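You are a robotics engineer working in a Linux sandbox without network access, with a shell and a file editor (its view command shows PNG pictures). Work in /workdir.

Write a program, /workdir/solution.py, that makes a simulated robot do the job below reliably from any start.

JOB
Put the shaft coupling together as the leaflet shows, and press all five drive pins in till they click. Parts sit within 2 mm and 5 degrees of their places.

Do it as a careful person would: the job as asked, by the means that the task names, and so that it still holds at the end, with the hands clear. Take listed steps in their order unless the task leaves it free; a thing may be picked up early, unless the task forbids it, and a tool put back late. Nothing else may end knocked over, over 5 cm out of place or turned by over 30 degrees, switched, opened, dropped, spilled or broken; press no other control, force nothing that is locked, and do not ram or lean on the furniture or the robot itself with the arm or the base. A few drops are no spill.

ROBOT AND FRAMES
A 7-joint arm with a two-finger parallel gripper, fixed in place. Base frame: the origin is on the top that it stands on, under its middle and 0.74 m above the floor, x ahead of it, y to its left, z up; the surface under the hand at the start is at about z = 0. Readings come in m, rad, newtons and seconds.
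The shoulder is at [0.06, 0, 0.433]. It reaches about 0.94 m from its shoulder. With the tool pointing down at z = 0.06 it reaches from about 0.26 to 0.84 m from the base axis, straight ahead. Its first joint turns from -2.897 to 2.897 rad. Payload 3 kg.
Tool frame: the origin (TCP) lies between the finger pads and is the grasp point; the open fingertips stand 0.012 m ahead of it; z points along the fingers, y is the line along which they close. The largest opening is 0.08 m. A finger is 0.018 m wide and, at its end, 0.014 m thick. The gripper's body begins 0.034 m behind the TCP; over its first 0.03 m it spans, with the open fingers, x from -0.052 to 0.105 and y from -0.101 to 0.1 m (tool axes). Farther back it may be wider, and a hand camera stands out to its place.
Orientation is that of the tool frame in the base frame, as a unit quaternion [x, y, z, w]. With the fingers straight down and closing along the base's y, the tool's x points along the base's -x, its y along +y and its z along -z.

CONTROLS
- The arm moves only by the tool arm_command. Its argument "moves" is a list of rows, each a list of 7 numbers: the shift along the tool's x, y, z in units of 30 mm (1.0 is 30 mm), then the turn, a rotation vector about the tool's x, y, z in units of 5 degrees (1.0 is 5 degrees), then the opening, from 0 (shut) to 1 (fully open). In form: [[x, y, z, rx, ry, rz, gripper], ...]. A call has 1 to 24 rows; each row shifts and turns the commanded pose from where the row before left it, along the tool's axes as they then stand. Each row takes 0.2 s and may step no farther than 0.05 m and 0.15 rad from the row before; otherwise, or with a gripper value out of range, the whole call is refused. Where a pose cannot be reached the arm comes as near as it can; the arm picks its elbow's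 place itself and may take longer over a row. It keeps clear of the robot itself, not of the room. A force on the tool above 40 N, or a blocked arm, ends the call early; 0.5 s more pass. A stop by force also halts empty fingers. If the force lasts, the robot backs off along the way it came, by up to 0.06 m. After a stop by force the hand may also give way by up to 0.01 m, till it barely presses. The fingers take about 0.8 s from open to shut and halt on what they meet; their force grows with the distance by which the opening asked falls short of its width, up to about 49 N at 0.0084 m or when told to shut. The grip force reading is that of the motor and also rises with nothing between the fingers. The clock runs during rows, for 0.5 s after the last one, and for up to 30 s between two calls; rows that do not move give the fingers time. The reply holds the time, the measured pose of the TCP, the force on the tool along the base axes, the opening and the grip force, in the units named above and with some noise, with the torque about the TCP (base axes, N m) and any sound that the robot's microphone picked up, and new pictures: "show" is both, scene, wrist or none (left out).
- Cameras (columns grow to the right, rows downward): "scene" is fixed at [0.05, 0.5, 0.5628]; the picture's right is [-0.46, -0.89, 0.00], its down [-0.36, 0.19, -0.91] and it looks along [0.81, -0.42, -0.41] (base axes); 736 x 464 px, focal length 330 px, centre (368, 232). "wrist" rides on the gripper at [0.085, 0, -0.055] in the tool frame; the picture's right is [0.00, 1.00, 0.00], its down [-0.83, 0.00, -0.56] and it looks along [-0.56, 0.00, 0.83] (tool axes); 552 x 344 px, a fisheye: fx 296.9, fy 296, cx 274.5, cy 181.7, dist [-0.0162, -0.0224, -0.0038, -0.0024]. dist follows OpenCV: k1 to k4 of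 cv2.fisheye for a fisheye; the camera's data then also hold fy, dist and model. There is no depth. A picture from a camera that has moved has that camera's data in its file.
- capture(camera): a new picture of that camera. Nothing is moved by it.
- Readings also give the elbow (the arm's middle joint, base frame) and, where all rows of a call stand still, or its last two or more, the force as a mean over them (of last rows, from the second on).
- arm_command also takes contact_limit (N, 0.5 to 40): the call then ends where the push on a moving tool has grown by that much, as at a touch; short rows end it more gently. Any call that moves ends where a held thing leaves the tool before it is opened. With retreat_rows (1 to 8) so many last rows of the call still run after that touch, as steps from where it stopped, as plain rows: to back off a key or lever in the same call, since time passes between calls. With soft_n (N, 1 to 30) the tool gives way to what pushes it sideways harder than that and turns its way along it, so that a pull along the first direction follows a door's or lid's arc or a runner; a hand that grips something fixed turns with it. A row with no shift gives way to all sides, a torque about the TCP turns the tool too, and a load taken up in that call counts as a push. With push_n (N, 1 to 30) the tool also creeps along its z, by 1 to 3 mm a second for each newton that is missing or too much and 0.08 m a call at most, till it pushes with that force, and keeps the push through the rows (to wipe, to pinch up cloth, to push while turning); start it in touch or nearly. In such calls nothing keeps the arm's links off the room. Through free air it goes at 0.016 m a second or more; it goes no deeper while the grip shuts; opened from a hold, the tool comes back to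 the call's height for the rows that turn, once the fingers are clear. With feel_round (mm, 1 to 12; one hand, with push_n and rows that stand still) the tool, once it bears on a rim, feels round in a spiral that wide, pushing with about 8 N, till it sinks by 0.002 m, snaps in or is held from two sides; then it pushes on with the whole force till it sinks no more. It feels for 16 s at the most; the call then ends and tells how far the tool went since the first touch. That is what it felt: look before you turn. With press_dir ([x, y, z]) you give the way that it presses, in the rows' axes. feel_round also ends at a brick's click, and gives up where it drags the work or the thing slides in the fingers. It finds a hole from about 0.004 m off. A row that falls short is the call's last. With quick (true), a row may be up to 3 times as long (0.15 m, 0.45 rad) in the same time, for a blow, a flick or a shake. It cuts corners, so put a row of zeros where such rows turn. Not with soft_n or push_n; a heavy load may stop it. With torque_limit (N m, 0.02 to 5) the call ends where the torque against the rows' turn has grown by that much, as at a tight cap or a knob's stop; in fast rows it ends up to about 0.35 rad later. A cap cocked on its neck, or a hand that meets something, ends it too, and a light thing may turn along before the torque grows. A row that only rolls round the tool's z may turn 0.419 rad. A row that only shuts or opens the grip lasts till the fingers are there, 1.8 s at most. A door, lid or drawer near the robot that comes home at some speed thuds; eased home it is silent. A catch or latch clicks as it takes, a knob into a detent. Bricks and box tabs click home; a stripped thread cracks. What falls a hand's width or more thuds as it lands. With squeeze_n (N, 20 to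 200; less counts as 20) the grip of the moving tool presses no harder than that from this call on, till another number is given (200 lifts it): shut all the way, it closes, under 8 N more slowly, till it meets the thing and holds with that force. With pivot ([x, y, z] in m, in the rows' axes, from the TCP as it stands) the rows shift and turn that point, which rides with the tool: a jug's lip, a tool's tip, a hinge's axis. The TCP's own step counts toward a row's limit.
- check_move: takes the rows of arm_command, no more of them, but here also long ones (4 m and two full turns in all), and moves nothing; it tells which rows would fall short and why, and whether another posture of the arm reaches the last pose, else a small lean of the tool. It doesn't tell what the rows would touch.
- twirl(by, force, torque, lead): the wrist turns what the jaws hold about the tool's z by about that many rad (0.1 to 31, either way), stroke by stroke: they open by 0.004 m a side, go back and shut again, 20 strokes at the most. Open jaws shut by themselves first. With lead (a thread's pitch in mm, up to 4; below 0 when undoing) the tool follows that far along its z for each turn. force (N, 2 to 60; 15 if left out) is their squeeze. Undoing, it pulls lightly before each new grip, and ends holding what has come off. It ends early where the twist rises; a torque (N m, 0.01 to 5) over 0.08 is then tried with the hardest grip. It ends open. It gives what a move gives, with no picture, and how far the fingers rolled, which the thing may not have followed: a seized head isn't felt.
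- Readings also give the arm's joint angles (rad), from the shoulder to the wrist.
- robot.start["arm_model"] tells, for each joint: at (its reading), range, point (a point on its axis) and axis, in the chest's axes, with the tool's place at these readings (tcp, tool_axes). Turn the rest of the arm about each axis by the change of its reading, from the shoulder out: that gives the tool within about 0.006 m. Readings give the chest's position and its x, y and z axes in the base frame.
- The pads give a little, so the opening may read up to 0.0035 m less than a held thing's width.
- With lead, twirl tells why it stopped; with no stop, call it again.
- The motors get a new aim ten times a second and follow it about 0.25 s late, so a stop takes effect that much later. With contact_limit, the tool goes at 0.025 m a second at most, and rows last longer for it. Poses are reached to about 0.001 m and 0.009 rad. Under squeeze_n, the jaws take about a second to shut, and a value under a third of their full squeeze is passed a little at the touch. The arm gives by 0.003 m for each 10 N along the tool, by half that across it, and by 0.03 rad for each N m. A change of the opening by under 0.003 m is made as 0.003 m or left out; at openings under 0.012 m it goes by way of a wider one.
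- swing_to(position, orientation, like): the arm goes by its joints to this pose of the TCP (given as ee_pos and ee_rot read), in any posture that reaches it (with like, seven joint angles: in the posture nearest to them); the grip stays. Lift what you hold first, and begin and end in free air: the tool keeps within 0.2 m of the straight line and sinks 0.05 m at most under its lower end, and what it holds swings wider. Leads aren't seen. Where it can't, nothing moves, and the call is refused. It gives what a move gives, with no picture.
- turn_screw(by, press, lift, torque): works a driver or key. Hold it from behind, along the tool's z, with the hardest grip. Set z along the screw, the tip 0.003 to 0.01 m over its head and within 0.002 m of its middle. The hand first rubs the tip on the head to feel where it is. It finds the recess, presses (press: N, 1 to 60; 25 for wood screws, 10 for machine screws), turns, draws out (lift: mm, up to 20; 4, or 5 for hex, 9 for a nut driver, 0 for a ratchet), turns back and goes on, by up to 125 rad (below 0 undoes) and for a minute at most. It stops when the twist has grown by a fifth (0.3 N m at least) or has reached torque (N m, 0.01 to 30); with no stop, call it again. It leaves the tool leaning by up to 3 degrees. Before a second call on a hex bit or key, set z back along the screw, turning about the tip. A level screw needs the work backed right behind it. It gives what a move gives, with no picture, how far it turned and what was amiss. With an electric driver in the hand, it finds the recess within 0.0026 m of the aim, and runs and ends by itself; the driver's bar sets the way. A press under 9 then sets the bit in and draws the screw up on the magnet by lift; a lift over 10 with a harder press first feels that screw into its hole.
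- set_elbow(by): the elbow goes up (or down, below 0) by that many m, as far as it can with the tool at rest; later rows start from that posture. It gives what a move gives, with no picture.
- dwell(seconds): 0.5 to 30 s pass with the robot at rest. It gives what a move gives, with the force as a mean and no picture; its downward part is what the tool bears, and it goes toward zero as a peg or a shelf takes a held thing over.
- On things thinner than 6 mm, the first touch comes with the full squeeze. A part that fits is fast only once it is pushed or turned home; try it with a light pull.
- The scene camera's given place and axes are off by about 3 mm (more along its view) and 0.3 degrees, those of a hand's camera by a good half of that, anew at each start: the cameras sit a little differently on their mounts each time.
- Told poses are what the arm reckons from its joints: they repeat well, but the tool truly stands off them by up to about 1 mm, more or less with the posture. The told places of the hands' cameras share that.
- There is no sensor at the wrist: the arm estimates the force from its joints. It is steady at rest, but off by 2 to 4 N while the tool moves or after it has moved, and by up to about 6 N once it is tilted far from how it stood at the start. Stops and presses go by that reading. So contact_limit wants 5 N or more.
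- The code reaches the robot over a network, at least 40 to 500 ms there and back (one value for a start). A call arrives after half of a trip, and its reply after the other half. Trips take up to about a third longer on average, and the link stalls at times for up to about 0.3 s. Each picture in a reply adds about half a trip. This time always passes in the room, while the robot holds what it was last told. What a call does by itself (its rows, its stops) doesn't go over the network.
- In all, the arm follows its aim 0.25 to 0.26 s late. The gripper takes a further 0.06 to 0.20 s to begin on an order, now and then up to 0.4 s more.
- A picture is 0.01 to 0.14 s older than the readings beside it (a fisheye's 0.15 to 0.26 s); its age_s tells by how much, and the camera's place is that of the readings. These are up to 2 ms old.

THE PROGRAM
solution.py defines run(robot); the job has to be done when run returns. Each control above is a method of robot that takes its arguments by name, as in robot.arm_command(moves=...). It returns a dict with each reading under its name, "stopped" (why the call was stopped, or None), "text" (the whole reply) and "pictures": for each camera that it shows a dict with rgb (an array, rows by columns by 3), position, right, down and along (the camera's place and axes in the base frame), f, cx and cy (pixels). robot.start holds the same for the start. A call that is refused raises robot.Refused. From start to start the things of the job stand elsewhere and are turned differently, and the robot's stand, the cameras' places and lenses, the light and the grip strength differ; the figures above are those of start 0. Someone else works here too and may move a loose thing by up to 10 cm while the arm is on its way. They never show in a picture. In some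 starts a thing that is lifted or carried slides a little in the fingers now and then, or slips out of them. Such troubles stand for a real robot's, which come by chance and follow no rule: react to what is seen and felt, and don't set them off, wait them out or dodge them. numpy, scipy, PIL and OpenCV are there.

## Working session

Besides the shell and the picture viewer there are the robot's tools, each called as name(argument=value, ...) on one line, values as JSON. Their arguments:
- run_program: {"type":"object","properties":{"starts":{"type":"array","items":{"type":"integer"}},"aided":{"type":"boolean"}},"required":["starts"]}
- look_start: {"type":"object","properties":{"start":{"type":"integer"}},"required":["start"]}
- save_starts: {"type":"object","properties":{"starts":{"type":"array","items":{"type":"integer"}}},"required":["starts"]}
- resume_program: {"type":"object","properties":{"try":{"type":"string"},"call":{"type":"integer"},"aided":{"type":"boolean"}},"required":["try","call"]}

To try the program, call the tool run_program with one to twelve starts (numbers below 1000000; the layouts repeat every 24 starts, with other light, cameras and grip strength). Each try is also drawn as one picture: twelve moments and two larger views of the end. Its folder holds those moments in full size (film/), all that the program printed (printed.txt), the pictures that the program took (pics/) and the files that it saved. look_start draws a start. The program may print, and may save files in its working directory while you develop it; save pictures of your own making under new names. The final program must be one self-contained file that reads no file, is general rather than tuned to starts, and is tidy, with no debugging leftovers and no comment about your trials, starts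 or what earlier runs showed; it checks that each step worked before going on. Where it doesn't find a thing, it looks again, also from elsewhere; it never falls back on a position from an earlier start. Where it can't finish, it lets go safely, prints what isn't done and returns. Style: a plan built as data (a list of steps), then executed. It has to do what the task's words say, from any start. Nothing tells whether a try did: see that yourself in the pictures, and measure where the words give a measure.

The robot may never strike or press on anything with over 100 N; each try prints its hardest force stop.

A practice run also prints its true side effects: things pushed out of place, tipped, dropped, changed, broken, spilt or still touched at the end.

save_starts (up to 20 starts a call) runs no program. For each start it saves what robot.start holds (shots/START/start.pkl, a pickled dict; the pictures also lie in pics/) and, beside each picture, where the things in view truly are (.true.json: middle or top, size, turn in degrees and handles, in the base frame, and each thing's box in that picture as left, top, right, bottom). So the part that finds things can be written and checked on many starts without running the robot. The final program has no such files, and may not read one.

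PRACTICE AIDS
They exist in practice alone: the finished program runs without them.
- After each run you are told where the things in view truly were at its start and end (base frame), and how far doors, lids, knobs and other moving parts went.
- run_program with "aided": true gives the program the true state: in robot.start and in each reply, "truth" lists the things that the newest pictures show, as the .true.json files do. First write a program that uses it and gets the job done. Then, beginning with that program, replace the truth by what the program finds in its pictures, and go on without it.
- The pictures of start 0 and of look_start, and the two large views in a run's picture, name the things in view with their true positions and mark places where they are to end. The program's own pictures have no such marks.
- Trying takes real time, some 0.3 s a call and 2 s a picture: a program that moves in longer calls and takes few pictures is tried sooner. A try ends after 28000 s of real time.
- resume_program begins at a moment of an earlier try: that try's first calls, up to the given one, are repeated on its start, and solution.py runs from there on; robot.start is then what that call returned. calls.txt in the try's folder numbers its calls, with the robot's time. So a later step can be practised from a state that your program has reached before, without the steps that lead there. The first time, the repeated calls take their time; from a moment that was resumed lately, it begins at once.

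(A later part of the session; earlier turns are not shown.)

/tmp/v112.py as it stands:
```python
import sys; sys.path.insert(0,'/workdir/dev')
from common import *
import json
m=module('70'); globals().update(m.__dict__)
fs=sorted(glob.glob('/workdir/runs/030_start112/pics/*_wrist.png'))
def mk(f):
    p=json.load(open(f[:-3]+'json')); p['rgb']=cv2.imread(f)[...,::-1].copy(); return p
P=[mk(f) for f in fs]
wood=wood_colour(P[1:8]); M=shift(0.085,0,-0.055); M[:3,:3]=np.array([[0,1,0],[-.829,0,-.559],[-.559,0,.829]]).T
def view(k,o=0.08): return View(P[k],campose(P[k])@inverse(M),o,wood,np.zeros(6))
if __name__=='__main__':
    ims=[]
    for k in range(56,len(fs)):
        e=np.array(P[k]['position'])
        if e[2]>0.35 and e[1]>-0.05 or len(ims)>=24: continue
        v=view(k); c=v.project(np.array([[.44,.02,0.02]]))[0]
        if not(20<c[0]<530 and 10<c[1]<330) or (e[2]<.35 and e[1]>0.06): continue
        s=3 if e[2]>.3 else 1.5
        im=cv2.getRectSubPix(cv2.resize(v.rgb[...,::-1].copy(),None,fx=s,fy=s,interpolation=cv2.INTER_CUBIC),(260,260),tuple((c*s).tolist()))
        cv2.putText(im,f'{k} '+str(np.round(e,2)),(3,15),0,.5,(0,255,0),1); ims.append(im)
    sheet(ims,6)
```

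```bash
cd /workdir && cat src/60_plan.py
```

```text
# ---------------------------------------------------------------------------------------------
# The map of the bench, and the room that the arm has on it
# ---------------------------------------------------------------------------------------------

def spheres(centres, radius):
    centres = np.reshape(centres, (-1, 3))
    return np.column_stack([centres, np.full(len(centres), radius)])


def finger_spheres(opening):
    finger = np.vstack([lattice([-0.009, 0, 0.009], [0.0, 0.007, 0.014], [0.012, 0.001]),
                        lattice([-0.011, 0.011], [0.002, 0.014, 0.026], [-0.011, -0.024])]) + [0, opening / 2, 0]
    return spheres(np.vstack([finger, finger * [1, -1, 1]]), 0.0015)


HAND_SPHERES = np.vstack([
    spheres(lattice([-0.009, 0.009], np.linspace(-0.091, 0.091, 13), [-0.043]), 0.012),     # the gripper's body
    spheres(lattice([0], np.linspace(-0.080, 0.080, 9), [-0.064]), 0.027),
    spheres(lattice([0], np.linspace(-0.076, 0.076, 7), [-0.088]), 0.032),
    spheres(lattice([-0.043], [-0.008, 0.008], [-0.049, -0.067]), 0.0145),                  # the box on its back
    spheres([[0.040, 0, -0.084], [0.060, 0, -0.074]], 0.014), spheres([0.090, 0, -0.060], 0.023),   # the camera
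    spheres(lattice([0], [-0.058, 0.058], [-0.128]), 0.045), spheres([0, 0, -0.125], 0.052),        # the wrist
    spheres(lattice([0], [0], [-0.17, -0.22]), 0.06)])
ROBOT_BODY = [(shift(), STAND),
              (shift(0.06), Shape(drums=[(0.085, 0.1, 0.3, None), (0.13, 0.3, 0.5, None)])),
              (shift(-0.16, 0.19), Shape(drums=[(0.03, 0.0, 0.7, None)]))]


def overhang(*excesses):
    """Signed distance to a block, from the amounts by which points exceed it in perpendicular directions."""
    return np.sqrt(sum(np.maximum(e, 0) ** 2 for e in excesses)) + np.minimum(np.maximum.reduce(excesses), 0)


def distance_to(shape, points):
    x, y, z = np.moveaxis(points, -1, 0)
    aside = np.hypot(x, y)
    parts = [overhang(aside - radius, np.maximum(z0 - z, z - z1)) for radius, z0, z1, _ in shape.drums]
    parts += [overhang(*np.moveaxis(np.maximum(low - points, points - high), -1, 0)) for low, high in shape.boxes]
    return np.minimum.reduce(parts)


def distance_to_leaflet(points):
    x, y, z = np.moveaxis(points, -1, 0)
    front, back = np.arctan2(LEAFLET_RUN, LEAFLET_HEIGHT), np.arctan2(LEAFLET_DEPTH - LEAFLET_RUN, LEAFLET_HEIGHT)
    section = np.maximum.reduce([z * np.sin(front) - x * np.cos(front), z - LEAFLET_HEIGHT,
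                                 z * np.sin(back) + (x - LEAFLET_DEPTH) * np.cos(back)])
    return overhang(section, np.abs(y) - LEAFLET_HALF_WIDTH) - 0.003


@dataclass
class Bench:
    """What is known to be on the bench."""
    things: list = field(default_factory=list)
    leaflet: np.ndarray = None      # its pose
    posts: np.ndarray = field(default_factory=lambda: np.zeros((0, 3)))     # stand-ins for anything else
    inland: np.ndarray = None       # map of the distance from the bench's edge

    def all(self, kind):
        return [thing for thing in self.things if thing.kind == kind]

    def but(self, thing):
        return [other for other in self.things if other is not thing]

    def plus(self, thing):
        """The bench as it would be with one more thing."""
        return replace(self, things=self.things + [thing])

    def riders(self, thing):
        """The thing and all that it carries."""
        return [thing] + [rider for other in self.things if other.host is thing for rider in self.riders(other)]

    def relocate(self, thing, pose):
        """Note a thing's new pose; what it rests on and what it carries have moved with it."""
        motion = pose @ inverse(thing.pose)
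        while thing.host is not None:
            thing = thing.host
        for rider in self.riders(thing):
            rider.pose = motion @ rider.pose

    def distance(self, points, skip=None):
        """From each point to the nearest thing other than the bench top; exact up to 0.15."""
        flat = points.reshape(-1, 3)
        nearest = np.full(len(flat), 0.15)
        for pose, shape in ROBOT_BODY:
            nearest = np.minimum(nearest, distance_to(shape, flat - pose[:3, 3]))
        if self.leaflet is not None:
            nearest = np.minimum(nearest, distance_to_leaflet(apply(inverse(self.leaflet), flat)))
        for thing in self.but(skip):
            near = np.abs(flat - thing.middle).max(1) < (0.29 if thing.kind == "block" else 0.21)
            local = apply(inverse(thing.pose), flat[near])
            nearest[near] = np.minimum(nearest[near], distance_to(thing.shape, local))
        for x, y, height in self.posts:
            near = (np.abs(flat[:, 0] - x) < 0.16) & (np.abs(flat[:, 1] - y) < 0.16)
            aside = np.hypot(flat[near, 0] - x, flat[near, 1] - y)
            nearest[near] = np.minimum(nearest[near], overhang(aside - 0.015, flat[near, 2] - height))
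        return nearest.reshape(points.shape[:-1])

    def room(self, tools, body, skip=None):
        """For each tool pose, how far a body of spheres that rides on it stays off things and off the bench top."""
        centres = apply(tools, body[..., :3])
        return (self.distance(centres, skip) - body[..., 3]).min(-1), (centres[..., 2] - body[..., 3]).min(-1)

    def free_spots(self, near, count):
        """Roomy places (x, y) in easy reach, those near the given point first."""
        places = np.vstack([ring(radius, 0.01, 72, centre=(0.06, 0)) for radius in np.arange(0.40, 0.67, 0.04)])
        places = places[(map_lookup(self.inland, places[:, :2]) > 0.10) & (np.abs(heading(places) - 0.4) < 1.4)]
        room = self.distance(places)
        merit = np.where(room > 0.05, np.minimum(room, 0.13) - 0.08 * np.linalg.norm(places - near, axis=1), -np.inf)
        chosen = []
        while len(chosen) < count and merit.max(initial=-np.inf) > -np.inf:
            chosen.append(places[merit.argmax()])
            merit[np.linalg.norm(places - chosen[-1], axis=1) < 0.09] = -np.inf
        return [place[:2] for place in chosen]


# ---------------------------------------------------------------------------------------------
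# Planning grips, postures and ways
# ---------------------------------------------------------------------------------------------

@dataclass
class Handling:
    count: int
    width: float            # between the pads
    finger_z: float         # lowest point of the fingers above a standing part's origin
    grip_z: float           # where along its axis a lying part is gripped
    short: float = 0.0025   # how far short of its way in it may be let go, if it binds
    aside: float = 0.0      # how far the held part is kept to the side so that the camera sees past it


HANDLING = {
    "bush": Handling(5, 0.022, 0.011, 0.022),
    "plug": Handling(1, 0.028, 0.025, 0.040, short=0.012),
    "alloy": Handling(1, 0.046, 0.021, 0.0, short=0.007, aside=0.05),
    "pin": Handling(5, 0.018, 0.030, 0.0375),
}
FREE_LIFT = 0.014   # straight up from the bench or the mouth of a hole
HUB_LIFT = 0.032    # the same beside the alloy half's hub
HOVER = 0.045       # and from there back along the tool
SKIM = 0.0018       # between the fingers and the bench, when they grip low
DRAG = 0.05         # how far a thing is dragged to get it into the open
PIN_LOOSE, PIN_HOME = 0.0020, -0.0195    # height of a pin's tip in the alloy half's frame
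TILTS = np.array([0, 15, -15, 30, -25, 45]) * DEG
RARE_TILTS = np.array([7, -7, 20, -20, 25, -30, 37]) * DEG
PLAYS = [(0.0, 0.010), (0.7, 0.005), (0.8, 0.020)]     # cost, and by how much the open jaws are wider than the thing
SPINS = turn(2, np.arange(0, 360, 10) * DEG)


@dataclass(eq=False)
class Slot:
    """A place for a part: a hole or spigot of a host, or a spot on the bench."""
    local: np.ndarray   # the part's pose there, in the host's frame
    host: Thing = None
    hole: int = None
    depth: float = 0.0  # the way from the mouth to the seat
    lift: float = FREE_LIFT     # and from the mouth straight up, till the part is clear of the host

    @property
    def pose(self):
        return self.local if self.host is None else self.host.pose @ self.local

    @property
    def lying(self):
        return self.local[2, 2] < 0.7


@dataclass
class Stance:
    """A tool pose to work at, reached by way of a hovering pose and one straight above it."""
    work: np.ndarray
    lift: float
    joints: np.ndarray  # when hovering
    cost: float
    index: int          # among the poses that were rated

    @property
    def hover(self):
        return hovering(self.work, self.lift)


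@dataclass
class Grip:
    pose: np.ndarray    # of the tool, in the thing's frame
    width: float        # of the thing between the pads
    play: float = 0.010  # by which the open jaws are wider than that

    @property
    def opening(self):
        return self.width + self.play


@dataclass
class Transfer:
    thing: Thing
    grip: Grip
    pick: Stance
    slot: Slot
    spin: np.ndarray    # of the thing about its axis, in the slot
    place: Stance
    cost: float


def hovering(work, lift, aside=0.0):
    return shift(z=lift) @ work @ shift(-aside, 0, -HOVER)


def entry(slot, grip):
    """How far the part can be led into the slot before the fingers come too near to the host."""
    return np.clip(apply(grip.pose, finger_spheres(0.02)[:, :3])[:, 2].min() - 0.0025, 0.0, slot.depth)


def release_pose(slot, spin, grip):
    return shift(z=slot.depth - entry(slot, grip)) @ slot.pose @ spin @ grip.pose


def load_spheres(thing, grip):
    return spheres(apply(inverse(grip.pose), thing.shape.skin()), 0.002)


def lying_grip(thing, station, yaw, tilt, aside=0.0, roll=0.0):
    """The tool's pose in a lying thing's frame, over a station on its axis, with the fingers just off the bench."""
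    x, y = (thing.pose[i, 3] + station * thing.pose[i, 2] for i in (0, 1))
    height = thing.floor + SKIM + finger_drop(tilt) + 0.024 * np.abs(roll)
    return inverse(thing.pose) @ spot(x, y, thing.yaw + yaw, height) @ shift(aside) @ turn(0, roll) @ pointing(tilt)


def standing_grips(thing):
    """Grips with which the thing can be stood up, as (cost, grip)."""
    handling = HANDLING[thing.kind]
    if thing.lying:
        return [(cost, Grip(lying_grip(thing, handling.grip_z, np.pi, tilt * DEG), handling.width))
                for cost, tilt in ((0.0, 45), (0.5, 35))]
    holds = [(0.0, 0.0, TILTS), (2.0, 0.0, RARE_TILTS), (2.8, 0.003, np.append(TILTS, RARE_TILTS))]
    return [(cost + lean_cost(tilt),
             Grip(shift(z=handling.finger_z + higher + finger_drop(tilt)) @ pointing(tilt), handling.width))
            for cost, higher, tilts in holds for tilt in tilts]


def shifting_holds(thing):
    """Families of grips that only take a lying thing out of a tight corner, as (width, costs, tool poses).

    They go across the thing or onto its ends; where they are askew, the closing jaws turn it straight.
    """
    def either_way(values):
        return np.union1d(values, np.negative(values))

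    shape, handling = thing.shape, HANDLING[thing.kind]
    across = [(0.0, handling.width, [min(handling.grip_z, shape.length - 0.005)], 0.0, [0.0], [0, 8])]
    if thing.kind == "pin":
        across.append((0.3, 2 * shape.drums[0][0], [0.019, 0.008], 0.0, [0.0], [0, 8]))
    ends = [(0.4, shape.length, [shape.length / 2], np.pi / 2, [0.0, 0.004, 0.0075], [0])] * (thing.kind != "plug")
    for holds, extra, skews, tilt_step in ((across + ends, 0.0, [0, 12], 7.5), (ends, 1.2, [0, 6, 12], 2.5),
                                           (across, 1.2, [6, 20, 30, 40], 7.5)):
        for cost, width, stations, yaw, asides, rolls in holds:
            station, aside, roll, skew, flip, tilt = np.array(list(product(
                stations, either_way(asides), either_way(rolls) * DEG, either_way(skews) * DEG, (0.0, np.pi),
                np.arange(-22.5, 46, tilt_step) * DEG))).T
            yield (width, cost + extra + lean_cost(tilt) + 50 * np.abs(aside) + 5 * np.abs(roll) + 3 * np.abs(skew),
                   lying_grip(thing, station, yaw + flip + skew, tilt, aside, roll))


def lean_cost(tilt):
    return np.maximum(1.2 * tilt, -1.8 * tilt)


class Planner:
    def __init__(self, bench, arm):
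        self.bench, self.arm, self.kinematics = bench, arm, Kinematics(arm.robot.start)
        self.barred = []    # tool poses that the robot turned out not to reach
        self.refused = []   # swings that it wouldn't make, as pairs of postures

    def forearm_room(self, joints):
        _, points, axes = self.kinematics.forward(joints)
        wrist, elbow = points[:, 5], points[:, 3]
        along = [wrist + share * (elbow - wrist) for share in np.linspace(0, 1, 5)]
        centres = np.stack([centre + side * 0.045 * axes[:, 5] for centre in along for side in (-1, 1)], 1)
        return np.minimum(self.bench.distance(centres), centres[..., 2]).min(1) - 0.07

    def postures(self, works, hovers):
        """The best posture at each hovering pose from which the work pose is in reach, and its cost."""
        guesses, goals = self.kinematics.guesses(works)
        low, reached = self.kinematics.solve(goals, guesses, relax=24)
        high, cost = low.copy(), np.full(len(low), np.inf)
        if reached.any():
            high[reached], followed = self.kinematics.solve(np.repeat(hovers, 5, 0)[reached], low[reached])
            both = np.stack([low[reached], high[reached]])
            room = self.forearm_room(both.reshape(-1, 7)).reshape(2, -1).min(0)
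            strain = (3 * np.maximum(0.45 - self.kinematics.slack(both), 0).sum(-1) + 0.7 * np.abs(both[..., 2])
                      + 0.2 * np.abs(both[..., 4]) + 3 * np.maximum(1.0 - both[..., 3], 0)).max(0)
            smooth = followed & (np.abs(both[0] - both[1]).max(1) < 0.7) & (both[..., 3].min(0) > 0.45)
            cost[reached] = np.where(smooth & (room > 0), strain + ramp(room, 0.04, 0.0), np.inf)
        best = cost.reshape(-1, 5).argmin(1) + 5 * np.arange(len(works))
        return high[best], cost[best]

    def stances(self, works, lift, opening, skip=None, load=None, aside=0.0, extra=0.0):
        """Those of the work poses that can be reached without touching anything, the best first."""
        lifted = shift(z=lift) @ works
        fingers = self.bench.room(np.stack([works, lifted]), finger_spheres(opening), skip)[0].min(0)
        clear = fingers > -0.001
        for pose in self.barred:
            distance, angle = gap(works, pose)
            clear &= (distance > 0.01) | (angle > 12 * DEG)
        kept = np.flatnonzero(clear)
        cost = (extra + 1.5 * ramp(fingers, 0.007, -0.001) ** 2)[kept]
        path = np.stack([works, lifted, hovering(works, lift)] + [hovering(works, lift, aside)] * (aside > 0))[:, kept]
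        hand, height = (room.min(0) for room in self.bench.room(path, HAND_SPHERES, skip))
        cost += 1.5 * ramp(hand, 0.03, 0.0) + 4 * ramp(hand, 0.003, -0.003)
        cost[(hand < -0.003) | (height < 0.002)] = np.inf
        if load is not None:
            slant = np.concatenate([np.linspace(path[1], end, 8) for end in path[2:]])
            room = self.bench.room(slant, load, skip)[0]
            cost[room.min(0) < np.clip(room[0] - 0.001, -0.003, 0.002)] = np.inf
        ranked = np.argsort(cost)[:min((cost < np.inf).sum(), 720)]
        for first in range(0, len(ranked), 120):
            batch = ranked[first:first + 120]
            joints, strain = self.postures(path[0, batch], path[2, batch])
            stances = [Stance(works[index], lift, posture, total, index)
                       for index, posture, total in zip(kept[batch], joints, cost[batch] + strain) if total < np.inf]
            if stances:
                return sorted(stances, key=lambda stance: stance.cost)
        return []

    def shifting_grips(self, thing):
        """The few best grips for taking a lying thing to another spot, as (cost, grip)."""
        rated = []
        for (width, costs, poses), (extra, play) in product(shifting_holds(thing), PLAYS):
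            if not rated or min(option[0] for option in rated) > extra + costs.min() + 0.4:
                straddles = distance_to(thing.shape, apply(poses, finger_spheres(width + play)[:, :3])).min(1) > 0.0005
                costs, poses = costs[straddles] + extra, poses[straddles]
                stances = self.stances(thing.pose @ poses, FREE_LIFT, width + play, thing, extra=costs)
                rated += [(s.cost, costs[s.index], Grip(poses[s.index], width, play)) for s in stances[:3]]
        return [option[1:] for option in sorted(rated, key=lambda option: option[0])[:3]]

    def picks(self, thing, grip):
        """Stances for taking the thing with this grip, from any side if it stands."""
        works = thing.pose @ (SPINS[:1] if thing.lying else SPINS) @ grip.pose
        lift = thing.slot.depth + thing.slot.lift if thing.slot else FREE_LIFT
        return self.stances(works, lift, grip.opening, thing, load_spheres(thing, grip))

    def awkwardness(self, thing):
        """The least cost of lifting the thing from where it is."""
        def least(grips):
            return min((style + pick.cost for style, grip in grips for pick in self.picks(thing, grip)), default=np.inf)

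        plain = least(standing_grips(thing))
        return min(plain, least(self.shifting_grips(thing))) if thing.lying and plain > 3.0 else plain

    def drag(self, thing):
        """How to drag a thing out from under or beside another: (stance in the open, pose to grip at, opening)."""
        skin, rated = apply(thing.pose, thing.shape.skin()), []
        tilt, short = np.array(list(product(np.array([45, 30, 15]) * DEG, (0.0, 0.005, 0.010)))).T
        for frame in spot(*thing.middle[:2], np.arange(0, 360, 10) * DEG, thing.floor):
            opening = min(2 * np.abs(apply(inverse(frame), skin)[:, 1]).max() + 0.008, FULL_OPENING)
            back = short + np.linspace(0, DRAG, 5)[:, None]
            way = frame @ shift(-back, 0, SKIM + finger_drop(tilt)) @ pointing(tilt)
            room = self.bench.room(way, np.vstack([finger_spheres(opening), HAND_SPHERES]), thing)[0].min(0)
            freed = self.bench.distance(skin - DRAG * frame[:3, 0], thing).min()
            if freed > 0.005 and room.max() > 0:
                costs = 60 * short + 20 * opening + 2 * ramp(room, 0.005, 0.0) + 2 * ramp(freed, 0.04, 0.0)
                stances = self.stances(way[-1], FREE_LIFT, opening, thing, extra=np.where(room > 0, costs, np.inf))
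                rated += [(stance, way[0, stance.index], opening) for stance in stances[:1]]
        if not rated:
            raise Setback(f"no way to get hold of the {thing.kind}")
        return min(rated, key=lambda option: option[0].cost)

    def places(self, thing, grip, slots):
        """Stances for setting the thing, so gripped, into slots of one kind, as (stance, slot, spin)."""
        if not slots:
            return []
        options, way_in = list(product(slots, SPINS[:1] if slots[0].lying else SPINS)), entry(slots[0], grip)
        works = shift(z=slots[0].depth - way_in) @ np.array([slot.pose @ spin for slot, spin in options]) @ grip.pose
        stances = self.stances(works, way_in + slots[0].lift, grip.opening, thing, load_spheres(thing, grip),
                               HANDLING[thing.kind].aside if slots[0].host else 0.0)
        return [(stance, *options[stance.index]) for stance in stances]

    def transfer(self, things, slots):
        """The best way to take one of the things straight to one of the slots, or None."""
        best, known = None, {}
        grips = [(style, thing, grip) for thing in things if slots
                 for style, grip in (self.shifting_grips(thing) if slots[0].lying else standing_grips(thing))]
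        for style, thing, grip in sorted(grips, key=lambda option: option[0]):
            picks = self.picks(thing, grip) if best is None or style + 0.5 < best.cost else []
            key = np.round(grip.pose, 3).tobytes()
            if picks and key not in known:
                known[key] = self.places(thing, grip, slots)[:48]
            for pick, (place, slot, spin) in product(picks, known.get(key, [])):
                if thing.kind == "alloy" and slot.host and place.index != pick.index:
                    continue    # keyed: it has to arrive turned as the slot is
                cost = (style + pick.cost + place.cost + 0.03 * np.abs(pick.joints - self.arm.joints).sum()
                        + 0.08 * np.abs(place.joints - pick.joints).sum())
                if best is None or cost < best.cost:
                    side = SPINS[pick.index]
                    best = Transfer(thing, replace(grip, pose=side @ grip.pose), pick, slot, spin @ inverse(side),
                                    place, cost)
        return best

    def bench_slots(self, thing, rest):
        """Free spots on the bench for the thing, in this pose of rest."""
        yaws = np.arange(12 if rest[2, 2] < 0.99 else 1) * 30 * DEG
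        spots = [spot(x, y, yaw) for x, y in self.bench.free_spots(thing.middle, 5) for yaw in yaws]
        poses = np.reshape(spots, (-1, 4, 4)) @ rest
        roomy = self.bench.distance(apply(poses, thing.shape.skin()), thing).min(-1) > 0.025
        return [Slot(pose) for pose in poses[roomy]]

    def stopovers(self, thing, lying):
        """Spots on the bench from which the thing is easy to take on."""
        slots = self.bench_slots(thing, laid_down(thing.kind) if lying else np.eye(4))
        if lying and slots:
            grip = standing_grips(Thing(thing.kind, slots[0].pose))[0][1]
            picks = self.stances(np.array([slot.pose for slot in slots]) @ grip.pose, FREE_LIFT, grip.opening, thing)
            return [slots[pick.index] for pick in picks if pick.cost < picks[0].cost + 0.6]
        return slots

    def next_transfer(self, things, goals, halfway=()):
        """Straight to a goal if that can be done with ease; else to a better place to go on from."""
        options = [(0.0, self.transfer(things, goals))]

        def best():
            rated = [(extra + option.cost, option) for extra, option in options if option is not None]
            return min(rated, key=lambda pair: pair[0], default=(np.inf, None))

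        if best()[0] > 3.0:
            options.append((2.0, self.transfer([thing for thing in things if thing.lying], list(halfway))))
        for thing, lying in product(things, (False, True)):
            cost, option = best()
            wanted = thing.lying if lying else thing.kind != "pin"
            if wanted and cost > 3.5 and (option is None or option.pick.cost > 1.2):
                options.append((2.5, self.transfer([thing], self.stopovers(thing, lying))))
        return best()[1]

    def way_is_clear(self, start, end, load, skip, margin):
        """Whether a swing keeps the margin; near ends that have less room than that, it has to gain room."""
        if any(np.abs(swing - [start, end]).max() < 0.1 for swing in self.refused):
            return False
        joints = np.linspace(start, end, int(np.abs(end - start).max() / 0.04) + 3)
        tools = self.kinematics.forward(joints)[0]
        body = np.vstack([finger_spheres(self.arm.opening), HAND_SPHERES] + ([] if load is None else [load]))
        room = np.minimum.reduce([*self.bench.room(tools, body, skip), self.forearm_room(joints)])
        gone = np.append(0, np.cumsum(gap(tools[1:], tools[:-1])[0]))
        near_ends = np.minimum(room[0] + 0.1 * gone, room[-1] + 0.1 * (gone[-1] - gone)) - 0.003
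        return bool((room >= np.minimum(near_ends, margin)).all())

    def way(self, end, load=None, skip=None):
        """Postures that lead from the present one to the end, as low as the things on the bench allow."""
        def raised(joints, margin):
            tool = self.kinematics.forward(joints[None])[0][0]
            outward = np.append(tool[:2, 3] - self.kinematics.points[0, :2], 0)
            inward = outward * np.clip(0.52 / np.linalg.norm(outward) - 1, -0.2, 0.8)
            offsets = np.array([rise * UP + pull * inward for rise in (0.06, 0.13, 0.21, 0.30) for pull in (0, 1)])
            vias, reached = self.kinematics.solve(shift(*offsets.T) @ tool, np.tile(joints, (len(offsets), 1)), 6)
            costs = np.linalg.norm(offsets, axis=1) + np.where(reached, 0.1, 0.5)
            return [(0.0, [])] + [(cost, [via]) for cost, via in zip(costs, vias)
                                  if self.way_is_clear(joints, via, load, skip, margin)]

        start = self.arm.joints
        for margin in (0.025, 0.012, 0.003):
            if self.way_is_clear(start, end, load, skip, margin):
                return [end]
            pairs = product(raised(start, margin), raised(end, margin))
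            for (_, out), (_, back) in sorted(pairs, key=lambda pair: pair[0][0] + pair[1][0])[1:]:
                if self.way_is_clear((out or [start])[0], (back or [end])[0], load, skip, margin):
                    return out + back + [end]
        raise Impasse("no clear way there")
```

```bash
cd /workdir && export OMP_NUM_THREADS=1 && sed -i "s/^m=module('70'); globals().update(m.__dict__)/m=module('70'); globals().update({k:v for k,v in m.__dict__.items() if not k.startswith('__')})/" /tmp/v112.py && python /tmp/v112.py; ls -la pics/a.png; cat runs/030_start112/printed.txt | tail -20; ls runs/030_start112; cat dev/faults.py dev/faults2.py; cat build.sh
```

```text
-rw-r--r-- 1 agent agent 1622179 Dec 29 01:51 pics/a.png
set pin 2 into its hole: the arm was stopped: stopped in row 2: the held thing left the tool; the commanded pose is now the measured one
set pin 3 into its hole: the arm was stopped: the held thing left the tool; the commanded pose is now the measured one
set pin 5 into its hole: no pin in sight
set pin 5 into its hole: the pin isn't where it was
set pin 5 into its hole: no pin in sight
set pin 5 into its hole: no pin in sight
set pin 5 into its hole: the pin isn't where it was
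set pin 5 into its hole: no pin in sight
set pin 5 into its hole: no pin in sight
set pin 5 into its hole: the pin isn't where it was
set pin 5 into its hole: no pin in sight
Not done: set pin 5 into its hole; press pin 5 till it clicks; move clear
calls.txt
film
film.png
pics
printed.txt
solution.py

# ===== dev only: drop parts on purpose to practise the recovery =====
import collections as _co
_FAULTS = {('bush', 1): 'hover', ('bush', 4): 'tilt', ('bush', 7): 'hover', ('plug', 1): 'tilt', ('plug', 3): 'hover', ('alloy', 1): 'drop', ('pin', 2): 'hover', ('pin', 6): 'hover'}
_COUNT = _co.Counter(); _place0 = Job.place
def _place(self, stance, slot, spin):
    kind = self.held.kind
    if slot.host is None: return _place0(self, stance, slot, spin)
    _COUNT[kind] += 1; mode = _FAULTS.get((kind, _COUNT[kind]))
    if mode is None: return _place0(self, stance, slot, spin)
    if mode == 'hover':
        self.hover(stance)
        to = self.steel.pose[:3, 3] - self.arm.tool[:3, 3]; to[2] = 0
        self.arm.glide(shift(*(to * (0.0 if kind == 'plug' else 0.3) + [0.008, 0.012, 0])) @ self.arm.tool)
    if mode == 'tilt':
        T = self.arm.tool; self.arm.glide(shift(z=0.02) @ T @ turn(1, (62 - _tilt(T)) * DEG))
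    _say('FAULT', kind, mode)
    self.arm.set_jaws(self.grip.opening + 0.02); self.arm.set_jaws(0.0)
    raise Setback('dropped on purpose')
Job.place = _place

# ===== dev only: let go at a random point of the carry, to practise the recovery =====
_RNG = []; _place0 = Job.place
def _place(self, stance, slot, spin):
    if not _RNG: _RNG.append(np.random.default_rng(int(abs(self.steel.pose[0, 3]) * 1e6)))
    rng = _RNG[0]; kind = self.held.kind
    if slot.host is None or rng.random() > {'bush': .25, 'plug': .5, 'alloy': .4, 'pin': .3}[kind]: return _place0(self, stance, slot, spin)
    way = [self.arm.joints] + self.planner.way(stance.joints, load_spheres(self.held, self.grip), self.held)
    u = rng.uniform(0.3, 1.0) * (len(way) - 1); i = int(u)
    for q in way[1:i + 1] + [way[i] + (u - i) * (way[i + 1] - way[i])]: self.swing_along(self.arm.joints, q, 1.1)
    _say('FAULT', kind, self.arm.tool[:3, 3], 'from coupling', round(float(np.linalg.norm((self.arm.tool - self.steel.pose)[:2, 3])), 3))
    self.arm.set_jaws(self.grip.opening + 0.01); self.arm.set_jaws(0.0)
    raise Setback('dropped on purpose')
Job.place = _place
#!/bin/sh
# ./build.sh [dev]  -> solution.py (dev: with tracing to trace.txt / log.pkl in the try's folder)
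cd /workdir && cat src/*.py > solution.py && if [ "$1" = dev ]; then cat dev/debug.py >> solution.py; fi && python -m py_compile solution.py && rm -rf __pycache__
```

View /workdir/pics/a.png

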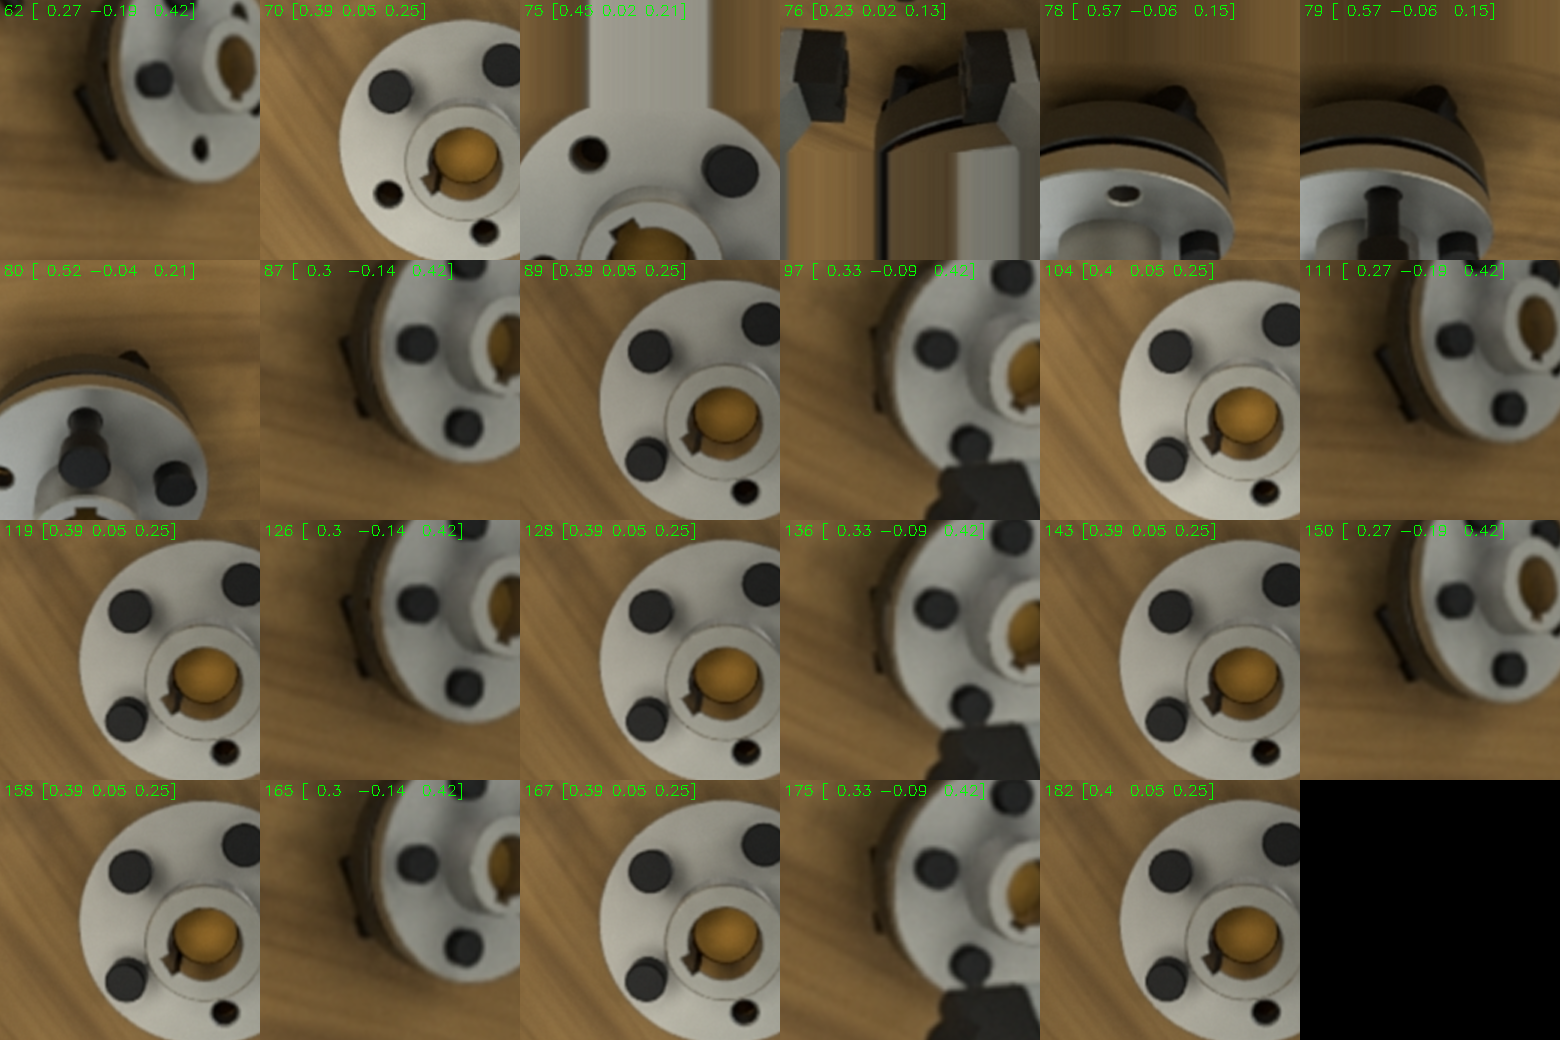

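```bash
cd /workdir && cat dev/resume.py dev/debug.py dev/load.py; wc -l runs/030_start112/calls.txt; head -5 runs/030_start112/calls.txt; ls shots | tr '\n' ' '
```

```text
"""python dev/resume.py TRY STEP [ENDSTEP] [extra.py]: dev build that resumes; prints the call number"""
import sys,pickle,subprocess,glob
d=glob.glob(f'/workdir/runs/{sys.argv[1]}*')[0]; n=int(sys.argv[2]); end=int(sys.argv[3]) if sys.argv[3:] else 99
t=[e[2]['time'] for e in pickle.load(open(d+'/log.pkl','rb')) if e[:2]==('state',n)][0]
call=min((abs(float(l.split()[1])-t),int(l.split()[0])) for l in open(d+'/calls.txt'))
subprocess.run(['./build.sh','dev'],cwd='/workdir')
open('/workdir/solution.py','a').write(f"\n_RESUME = ({d+'/log.pkl'!r}, {n}, {end})\n"+''.join(open(f).read() for f in sys.argv[4:]))
print(d.split('/')[-1],'call',call)


# ===== development tracing (not part of the final program) =====
import pickle as _pk, time as _time, traceback as _tb
np.set_printoptions(precision=2, suppress=True, linewidth=200)
_T0 = _time.time(); _LOG = []; _JOB = []; _NV = [0]
_KIND = {'steel': 'steel', 'alloy': 'alloy', 'centr': 'plug', 'buffe': 'bush', 'drive': 'pin', 'pin b': 'block'}
_OUT = open('trace.txt', 'w'); _ALL = open('all.txt', 'w')
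def _say(*a):
    print(f"[{_JOB[0].arm.reading['time']:.0f}]", *a, file=_OUT, flush=True)
def _tilt(T): return np.degrees(np.arcsin(np.clip(T[2, 0], -1, 1)))
_fit0 = fit; _QUIET = [False]
def fit(thing, views, others, doubt, axes=np.eye(3), search=None, mount_error=None):
    pose, sup = _fit0(thing, views, others, doubt, axes, search, mount_error)
    t = Thing(thing.kind, pose); tr = ''
    c = [x for x in getattr(views[-1], 'truth', None) or [] if _KIND.get(x['name'][:5]) == thing.kind]
    if c:
        x = min(c, key=lambda x: np.linalg.norm(t.middle - x['centre'])); tr = f"TRUE-ERR {(t.middle - x['centre']) * 1000}"
        if thing.kind in ('steel', 'alloy'): tr += f" yaw {wrap(t.yaw - x['yaw'] * DEG) / DEG:.1f}"
    import sys; who = sys._getframe(1).f_code.co_name
    if who == 'refined': who = 'fit_level'; _QUIET[0] = search[0] == 0.012 and thing.kind in ('bush', 'plug', 'pin')
    else: _QUIET[0] = False
    if _QUIET[0]: return pose, sup
    rv = Rotation.from_matrix(pose[:3, :3] @ thing.pose[:3, :3].T).as_rotvec() @ axes / DEG
    _say(f"  {who} {thing.kind} v{views[-1].number} sup {sup:.2f} d {(t.middle - thing.middle) @ axes * 1000} r {rv}", tr, '' if mount_error is None else f'mount {mount_error[:3] * 1000} {mount_error[3:] / DEG}')
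    _LOG.append(('fit', who, thing.kind, thing.pose.copy(), [v.number for v in views], [(o.kind, o.pose.copy(), o is thing.host) for o in others], list(doubt), axes, search, pose.copy(), sup))
    return pose, sup
_pic0 = Arm.picture
def _picture(self):
    p = _pic0(self); _NV[0] += 1; p['number'] = _NV[0]; p['truth'] = self.reading.get('truth')
    q = dict(p); q['rgb'] = cv2.imencode('.png', p['rgb'])[1]
    _LOG.append(('pic', _NV[0], q, self.tool, self.opening, _JOB[0].wood, _JOB[0].mount_error.copy())); return p
Arm.picture = _picture
_view0 = View.__init__
def _view(self, picture, *a):
    _view0(self, picture, *a); self.number = picture['number']; self.truth = picture['truth']
View.__init__ = _view
_call0 = Arm.call
def _call(self, control, **k):
    try: r = _call0(self, control, **k)
    except Refusal as e: _say('    REFUSED', str(e)[:80], self.joints, np.array(k.get('like', []))); raise
    rd = self.reading
    print(f"[{rd['time']:.1f}]", control, len(k.get('moves', [])), {a: b for a, b in k.items() if a not in ('moves', 'position', 'orientation', 'like')}, 'at', np.array(rd['ee_pos']) * 1000, 'F', rd['ft_force'], 'T', rd['ft_torque'], 'o', rd['opening'], 'q', self.joints, (r or '')[:60], file=_ALL, flush=True)
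    odd = [l for l in rd['text'].split('\n') if 'heard' in l or 'reach' in l or 'short' in l]
    if r or odd: _say('   ', control, 'STOP' if r else '', (r or '').replace('the force on the tool changed by as much as was asked','TOUCH').split('; the commanded')[0], odd, 'F', rd['ft_force'], 'at', np.array(rd['ee_pos']) * 1000)
    if control == 'swing_to' and np.abs(self.joints - k['like']).max() > 0.15: _say('    swing posture', np.array(k['like']), '->', self.joints)
    return r
Arm.call = _call
def _wrap(cls, name, before=None, after=None):
    f = getattr(cls, name)
    def g(self, *a, **k):
        if before: before(self, *a, **k)
        t0 = _time.process_time()
        try: r = f(self, *a, **k)
        except Setback as e:
            if not getattr(e, 'told', 0): _say('!! SETBACK in', name, e); e.told = 1
            raise
        if after: after(self, r, _time.process_time() - t0, *a, **k)
        return r
    setattr(cls, name, g)
_init0 = Job.__init__
def _init(self, robot): _init0(self, robot); _JOB[:] = [self]; _LOG.append(('start', {k: v for k, v in robot.start.items() if k != 'pictures'}))
Job.__init__ = _init
def _mapped(s, r, dt, *a):
    _say(f'map {dt:.0f}s', ' '.join(f'{t.kind}{"L" * int(t.lying)}({t.middle[0]:.3f},{t.middle[1]:.3f})' for t in s.bench.things if not t.slot), 'posts', len(s.bench.posts), 'leaflet', s.bench.leaflet is not None)
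    _LOG.append(('map', [(t.kind, t.pose.copy()) for t in s.bench.things], s.bench.leaflet, s.bench.posts, s.bench.inland.astype(np.float16)))
_wrap(Job, 'read_map', after=_mapped)
_wrap(Planner, 'next_transfer', after=lambda s, t, dt, *a: t and _say(f'PLAN w{t.grip.width * 1000:.0f} {t.thing.kind} at {t.thing.middle * 1000} -> {t.slot.host.kind + str(t.slot.hole) if t.slot.host else "bench"} cost {t.cost:.1f} ({t.pick.cost:.1f},{t.place.cost:.1f}) tilts {_tilt(t.pick.work):.0f},{_tilt(t.place.work):.0f} q {t.pick.joints} {t.place.joints} {dt:.1f}s'))
_wrap(Planner, 'way', after=lambda s, w, dt, *a: len(w) > 1 and _say('   vias', len(w) - 1, f'{dt:.1f}s'))
_wrap(Job, 'insert', after=lambda s, r, dt, work, way_in, *o: _say('  insert', r, f'way {way_in * 1000:.1f} off', (s.arm.tool - work)[:3, 3] * 1000, 'F', s.arm.reading['ft_force']))
_wrap(Job, 'pick', after=lambda s, r, dt, t: _say('  pick', r, s.arm.opening))
_wrap(Job, 'push_down', after=lambda s, r, dt, *a: _say('  push', r))
for _n in ('seat', 'press', 'survey', 'study_steel', 'recover', 'move_clear'): _wrap(Job, _n)
_wrap(Job, 'take_stock', after=lambda s, r, dt, kind, v: _say('  stock', kind, [t.slot.hole for t in r]))
_wrap(Job, 'search_on_top_of', after=lambda s, r, dt, st, kind: [_say('  ON TOP', t.kind, t.middle) for t in s.bench.all(kind) if not t.slot and t.middle[2] > .026])
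_wrap(Job, 'best_fit', after=lambda s, r, dt, t, v, g, *a: len(g) > 3 and _say(f'  ANY REST {t.kind} v{v[0].number} sup {r[1]:.2f}', Thing(t.kind, r[0]).middle * 1000, r[0][:3, 2]))
_wrap(Planner, 'drag', after=lambda s, r, dt, t: _say(f'DRAG {t.kind} at {t.middle * 1000} cost {r[0].cost:.1f} tilt {_tilt(r[1]):.0f} opening {r[2]:.3f}'))
_wrap(Job, 'draw_out', after=lambda s, r, dt, t: _say('  drawn to', t.middle * 1000))
_RESUME = None
_carry0 = carry_out
def carry_out(job, step):
    n = PLAN.index(step); b = job.bench
    if _RESUME and n < _RESUME[1]: return True
    if _RESUME and n == _RESUME[1]:
        d = [e[2] for e in _pk.load(open(_RESUME[0], 'rb')) if e[:2] == ('state', n)][0]
        b.things = [Thing(k, p, None, dn) for k, p, dn, _ in d['things']]
        for t, (_, _, _, sl) in zip(b.things, d['things']): t.slot = sl and Slot(sl[0], b.things[sl[1]], *sl[2:])
        b.leaflet, b.posts, b.inland = d['leaflet'], d['posts'], d['inland'].astype(float); job.steel = b.all('steel')[0]
        job.wood, job.mount_error, job.surveys, job.arm.jaws = d['wood'], d['mount'], d['surveys'], d['jaws']; job.pressed = [b.things[i] for i in d['pressed']]
    if job.steel and job.held is None:
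        ix = {id(t): i for i, t in enumerate(b.things)}
        _LOG.append(('state', n, dict(things=[(t.kind, t.pose.copy(), t.done, t.slot and (t.slot.local, ix[id(t.host)], t.slot.hole, t.slot.depth, t.slot.lift)) for t in b.things], leaflet=b.leaflet, posts=b.posts,
            inland=b.inland.astype(np.float16), wood=job.wood, mount=job.mount_error.copy(), surveys=job.surveys, jaws=job.arm.jaws, pressed=[ix[id(t)] for t in job.pressed], time=job.arm.reading['time'], joints=job.arm.joints)))
    _say('STEP', n, step.words)
    if _RESUME and n >= _RESUME[2]: raise SystemExit
    return _carry0(job, step)
_run0 = run
def run(robot):
    if _RESUME: robot.start = {**[e[1] for e in _pk.load(open(_RESUME[0], 'rb')) if e[0] == 'start'][0], **robot.start}
    try: _run0(robot)
    except SystemExit: pass
    except Exception: _say(_tb.format_exc()); print(_tb.format_exc()[-600:])
    finally:
        _say('END cpu', round(_time.process_time()), 'real', round(_time.time() - _T0)); _pk.dump(_LOG, open('log.pkl', 'wb'))
import glob, pickle, json, sys, time, types
def module(upto='99'):
    src=''.join(open(f).read() for f in sorted(glob.glob('/workdir/src/*.py')) if f.split('/')[-1][:2]<=upto)
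    open('/tmp/mod.py','w').write(src); m=types.ModuleType('mod'); sys.modules['mod']=m; exec(compile(src,'/tmp/mod.py','exec'),m.__dict__); return m
775 runs/030_start112/calls.txt
1 1.6 s arm_command
2 3.5 s swing_to
3 6.0 s swing_to
4 7.5 s arm_command
5 10.2 s swing_to
0 1 10 11 12 13 14 15 16 17 18 19 2 20 21 22 23 3 4 5 6 7 8 9 
```

save_starts(starts=[112])

```text
shots/112: start.pkl, pics/000_scene.true.json, pics/000_wrist.true.json
```

```bash
cd /workdir && ls runs/*/log.pkl | tr '\n' ' '; echo; grep -n "" runs/030_start112/calls.txt | sed -n '395,420p'; ls runs/030_start112/pics | sed -n '1,6p;150,175p' | tr '\n' ' '; du -sh runs; df -h /workdir | tail -1
```

```text
runs/003_start21/log.pkl runs/005_start21/log.pkl runs/006_start21/log.pkl runs/007_start21/log.pkl runs/008_start24/log.pkl runs/008_start25/log.pkl runs/008_start26/log.pkl runs/008_start27/log.pkl runs/008_start28/log.pkl runs/008_start29/log.pkl runs/008_start30/log.pkl runs/008_start31/log.pkl runs/008_start32/log.pkl runs/008_start33/log.pkl runs/008_start34/log.pkl runs/008_start35/log.pkl runs/009_start26/log.pkl runs/010_start36/log.pkl runs/010_start37/log.pkl runs/010_start38/log.pkl runs/010_start39/log.pkl runs/010_start40/log.pkl runs/010_start41/log.pkl runs/013_start25/log.pkl runs/013_start29/log.pkl runs/013_start32/log.pkl runs/013_start33/log.pkl runs/013_start35/log.pkl runs/013_start37/log.pkl runs/013_start42/log.pkl runs/013_start43/log.pkl runs/013_start44/log.pkl runs/013_start45/log.pkl runs/013_start46/log.pkl runs/013_start47/log.pkl runs/017_start43/log.pkl runs/018_start47/log.pkl runs/019_start47/log.pkl runs/021_start43/log.pkl runs/021_start48/log.pkl runs/021_start51/log.pkl runs/021_start52/log.pkl runs/021_start54/log.pkl runs/021_start55/log.pkl runs/021_start58/log.pkl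 runs/021_start61/log.pkl runs/021_start62/log.pkl runs/021_start63/log.pkl runs/021_start69/log.pkl runs/021_start71/log.pkl runs/022_start26/log.pkl runs/022_start30/log.pkl runs/022_start36/log.pkl runs/022_start45/log.pkl runs/023_start26/log.pkl runs/023_start30/log.pkl runs/023_start36/log.pkl runs/023_start45/log.pkl runs/024_start26/log.pkl runs/024_start30/log.pkl runs/024_start36/log.pkl runs/024_start45/log.pkl runs/025_start24/log.pkl runs/025_start33/log.pkl runs/025_start35/log.pkl runs/025_start40/log.pkl runs/025_start41/log.pkl runs/025_start44/log.pkl runs/028_start86/log.pkl runs/029_start44/log.pkl runs/029_start86/log.pkl 
395:395 771.6 s arm_command
396:396 772.4 s arm_command
397:397 774.5 s arm_command
398:398 775.4 s arm_command
399:399 776.8 s arm_command
400:400 778.6 s swing_to
401:401 781.0 s arm_command
402:402 783.0 s arm_command
403:403 784.8 s arm_command
404:404 785.7 s arm_command
405:405 787.1 s arm_command
406:406 789.3 s arm_command
407:407 791.9 s swing_to
408:408 792.9 s swing_to
409:409 793.6 s arm_command
410:410 796.3 s arm_command
411:411 797.4 s arm_command
412:412 798.2 s arm_command
413:413 799.8 s arm_command
414:414 800.8 s arm_command
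415:415 802.1 s arm_command
416:416 804.3 s swing_to
417:417 806.4 s swing_to
418:418 808.6 s swing_to
419:419 810.8 s swing_to
420:420 811.6 s arm_command
000_scene.json 000_scene.png 000_wrist.json 000_wrist.png 005_wrist.json 005_wrist.png 468_wrist.png 477_wrist.json 477_wrist.png 481_wrist.json 481_wrist.png 504_wrist.json 504_wrist.png 529_wrist.json 529_wrist.png 540_wrist.json 540_wrist.png 548_wrist.json 548_wrist.png 551_wrist.json 551_wrist.png 573_wrist.json 573_wrist.png 575_wrist.json 575_wrist.png 577_wrist.json 577_wrist.png 579_wrist.json 579_wrist.png 581_wrist.json 581_wrist.png 583_wrist.json 4.2G	runs
/dev/vda        252G  5.7G   76G   8% /
```

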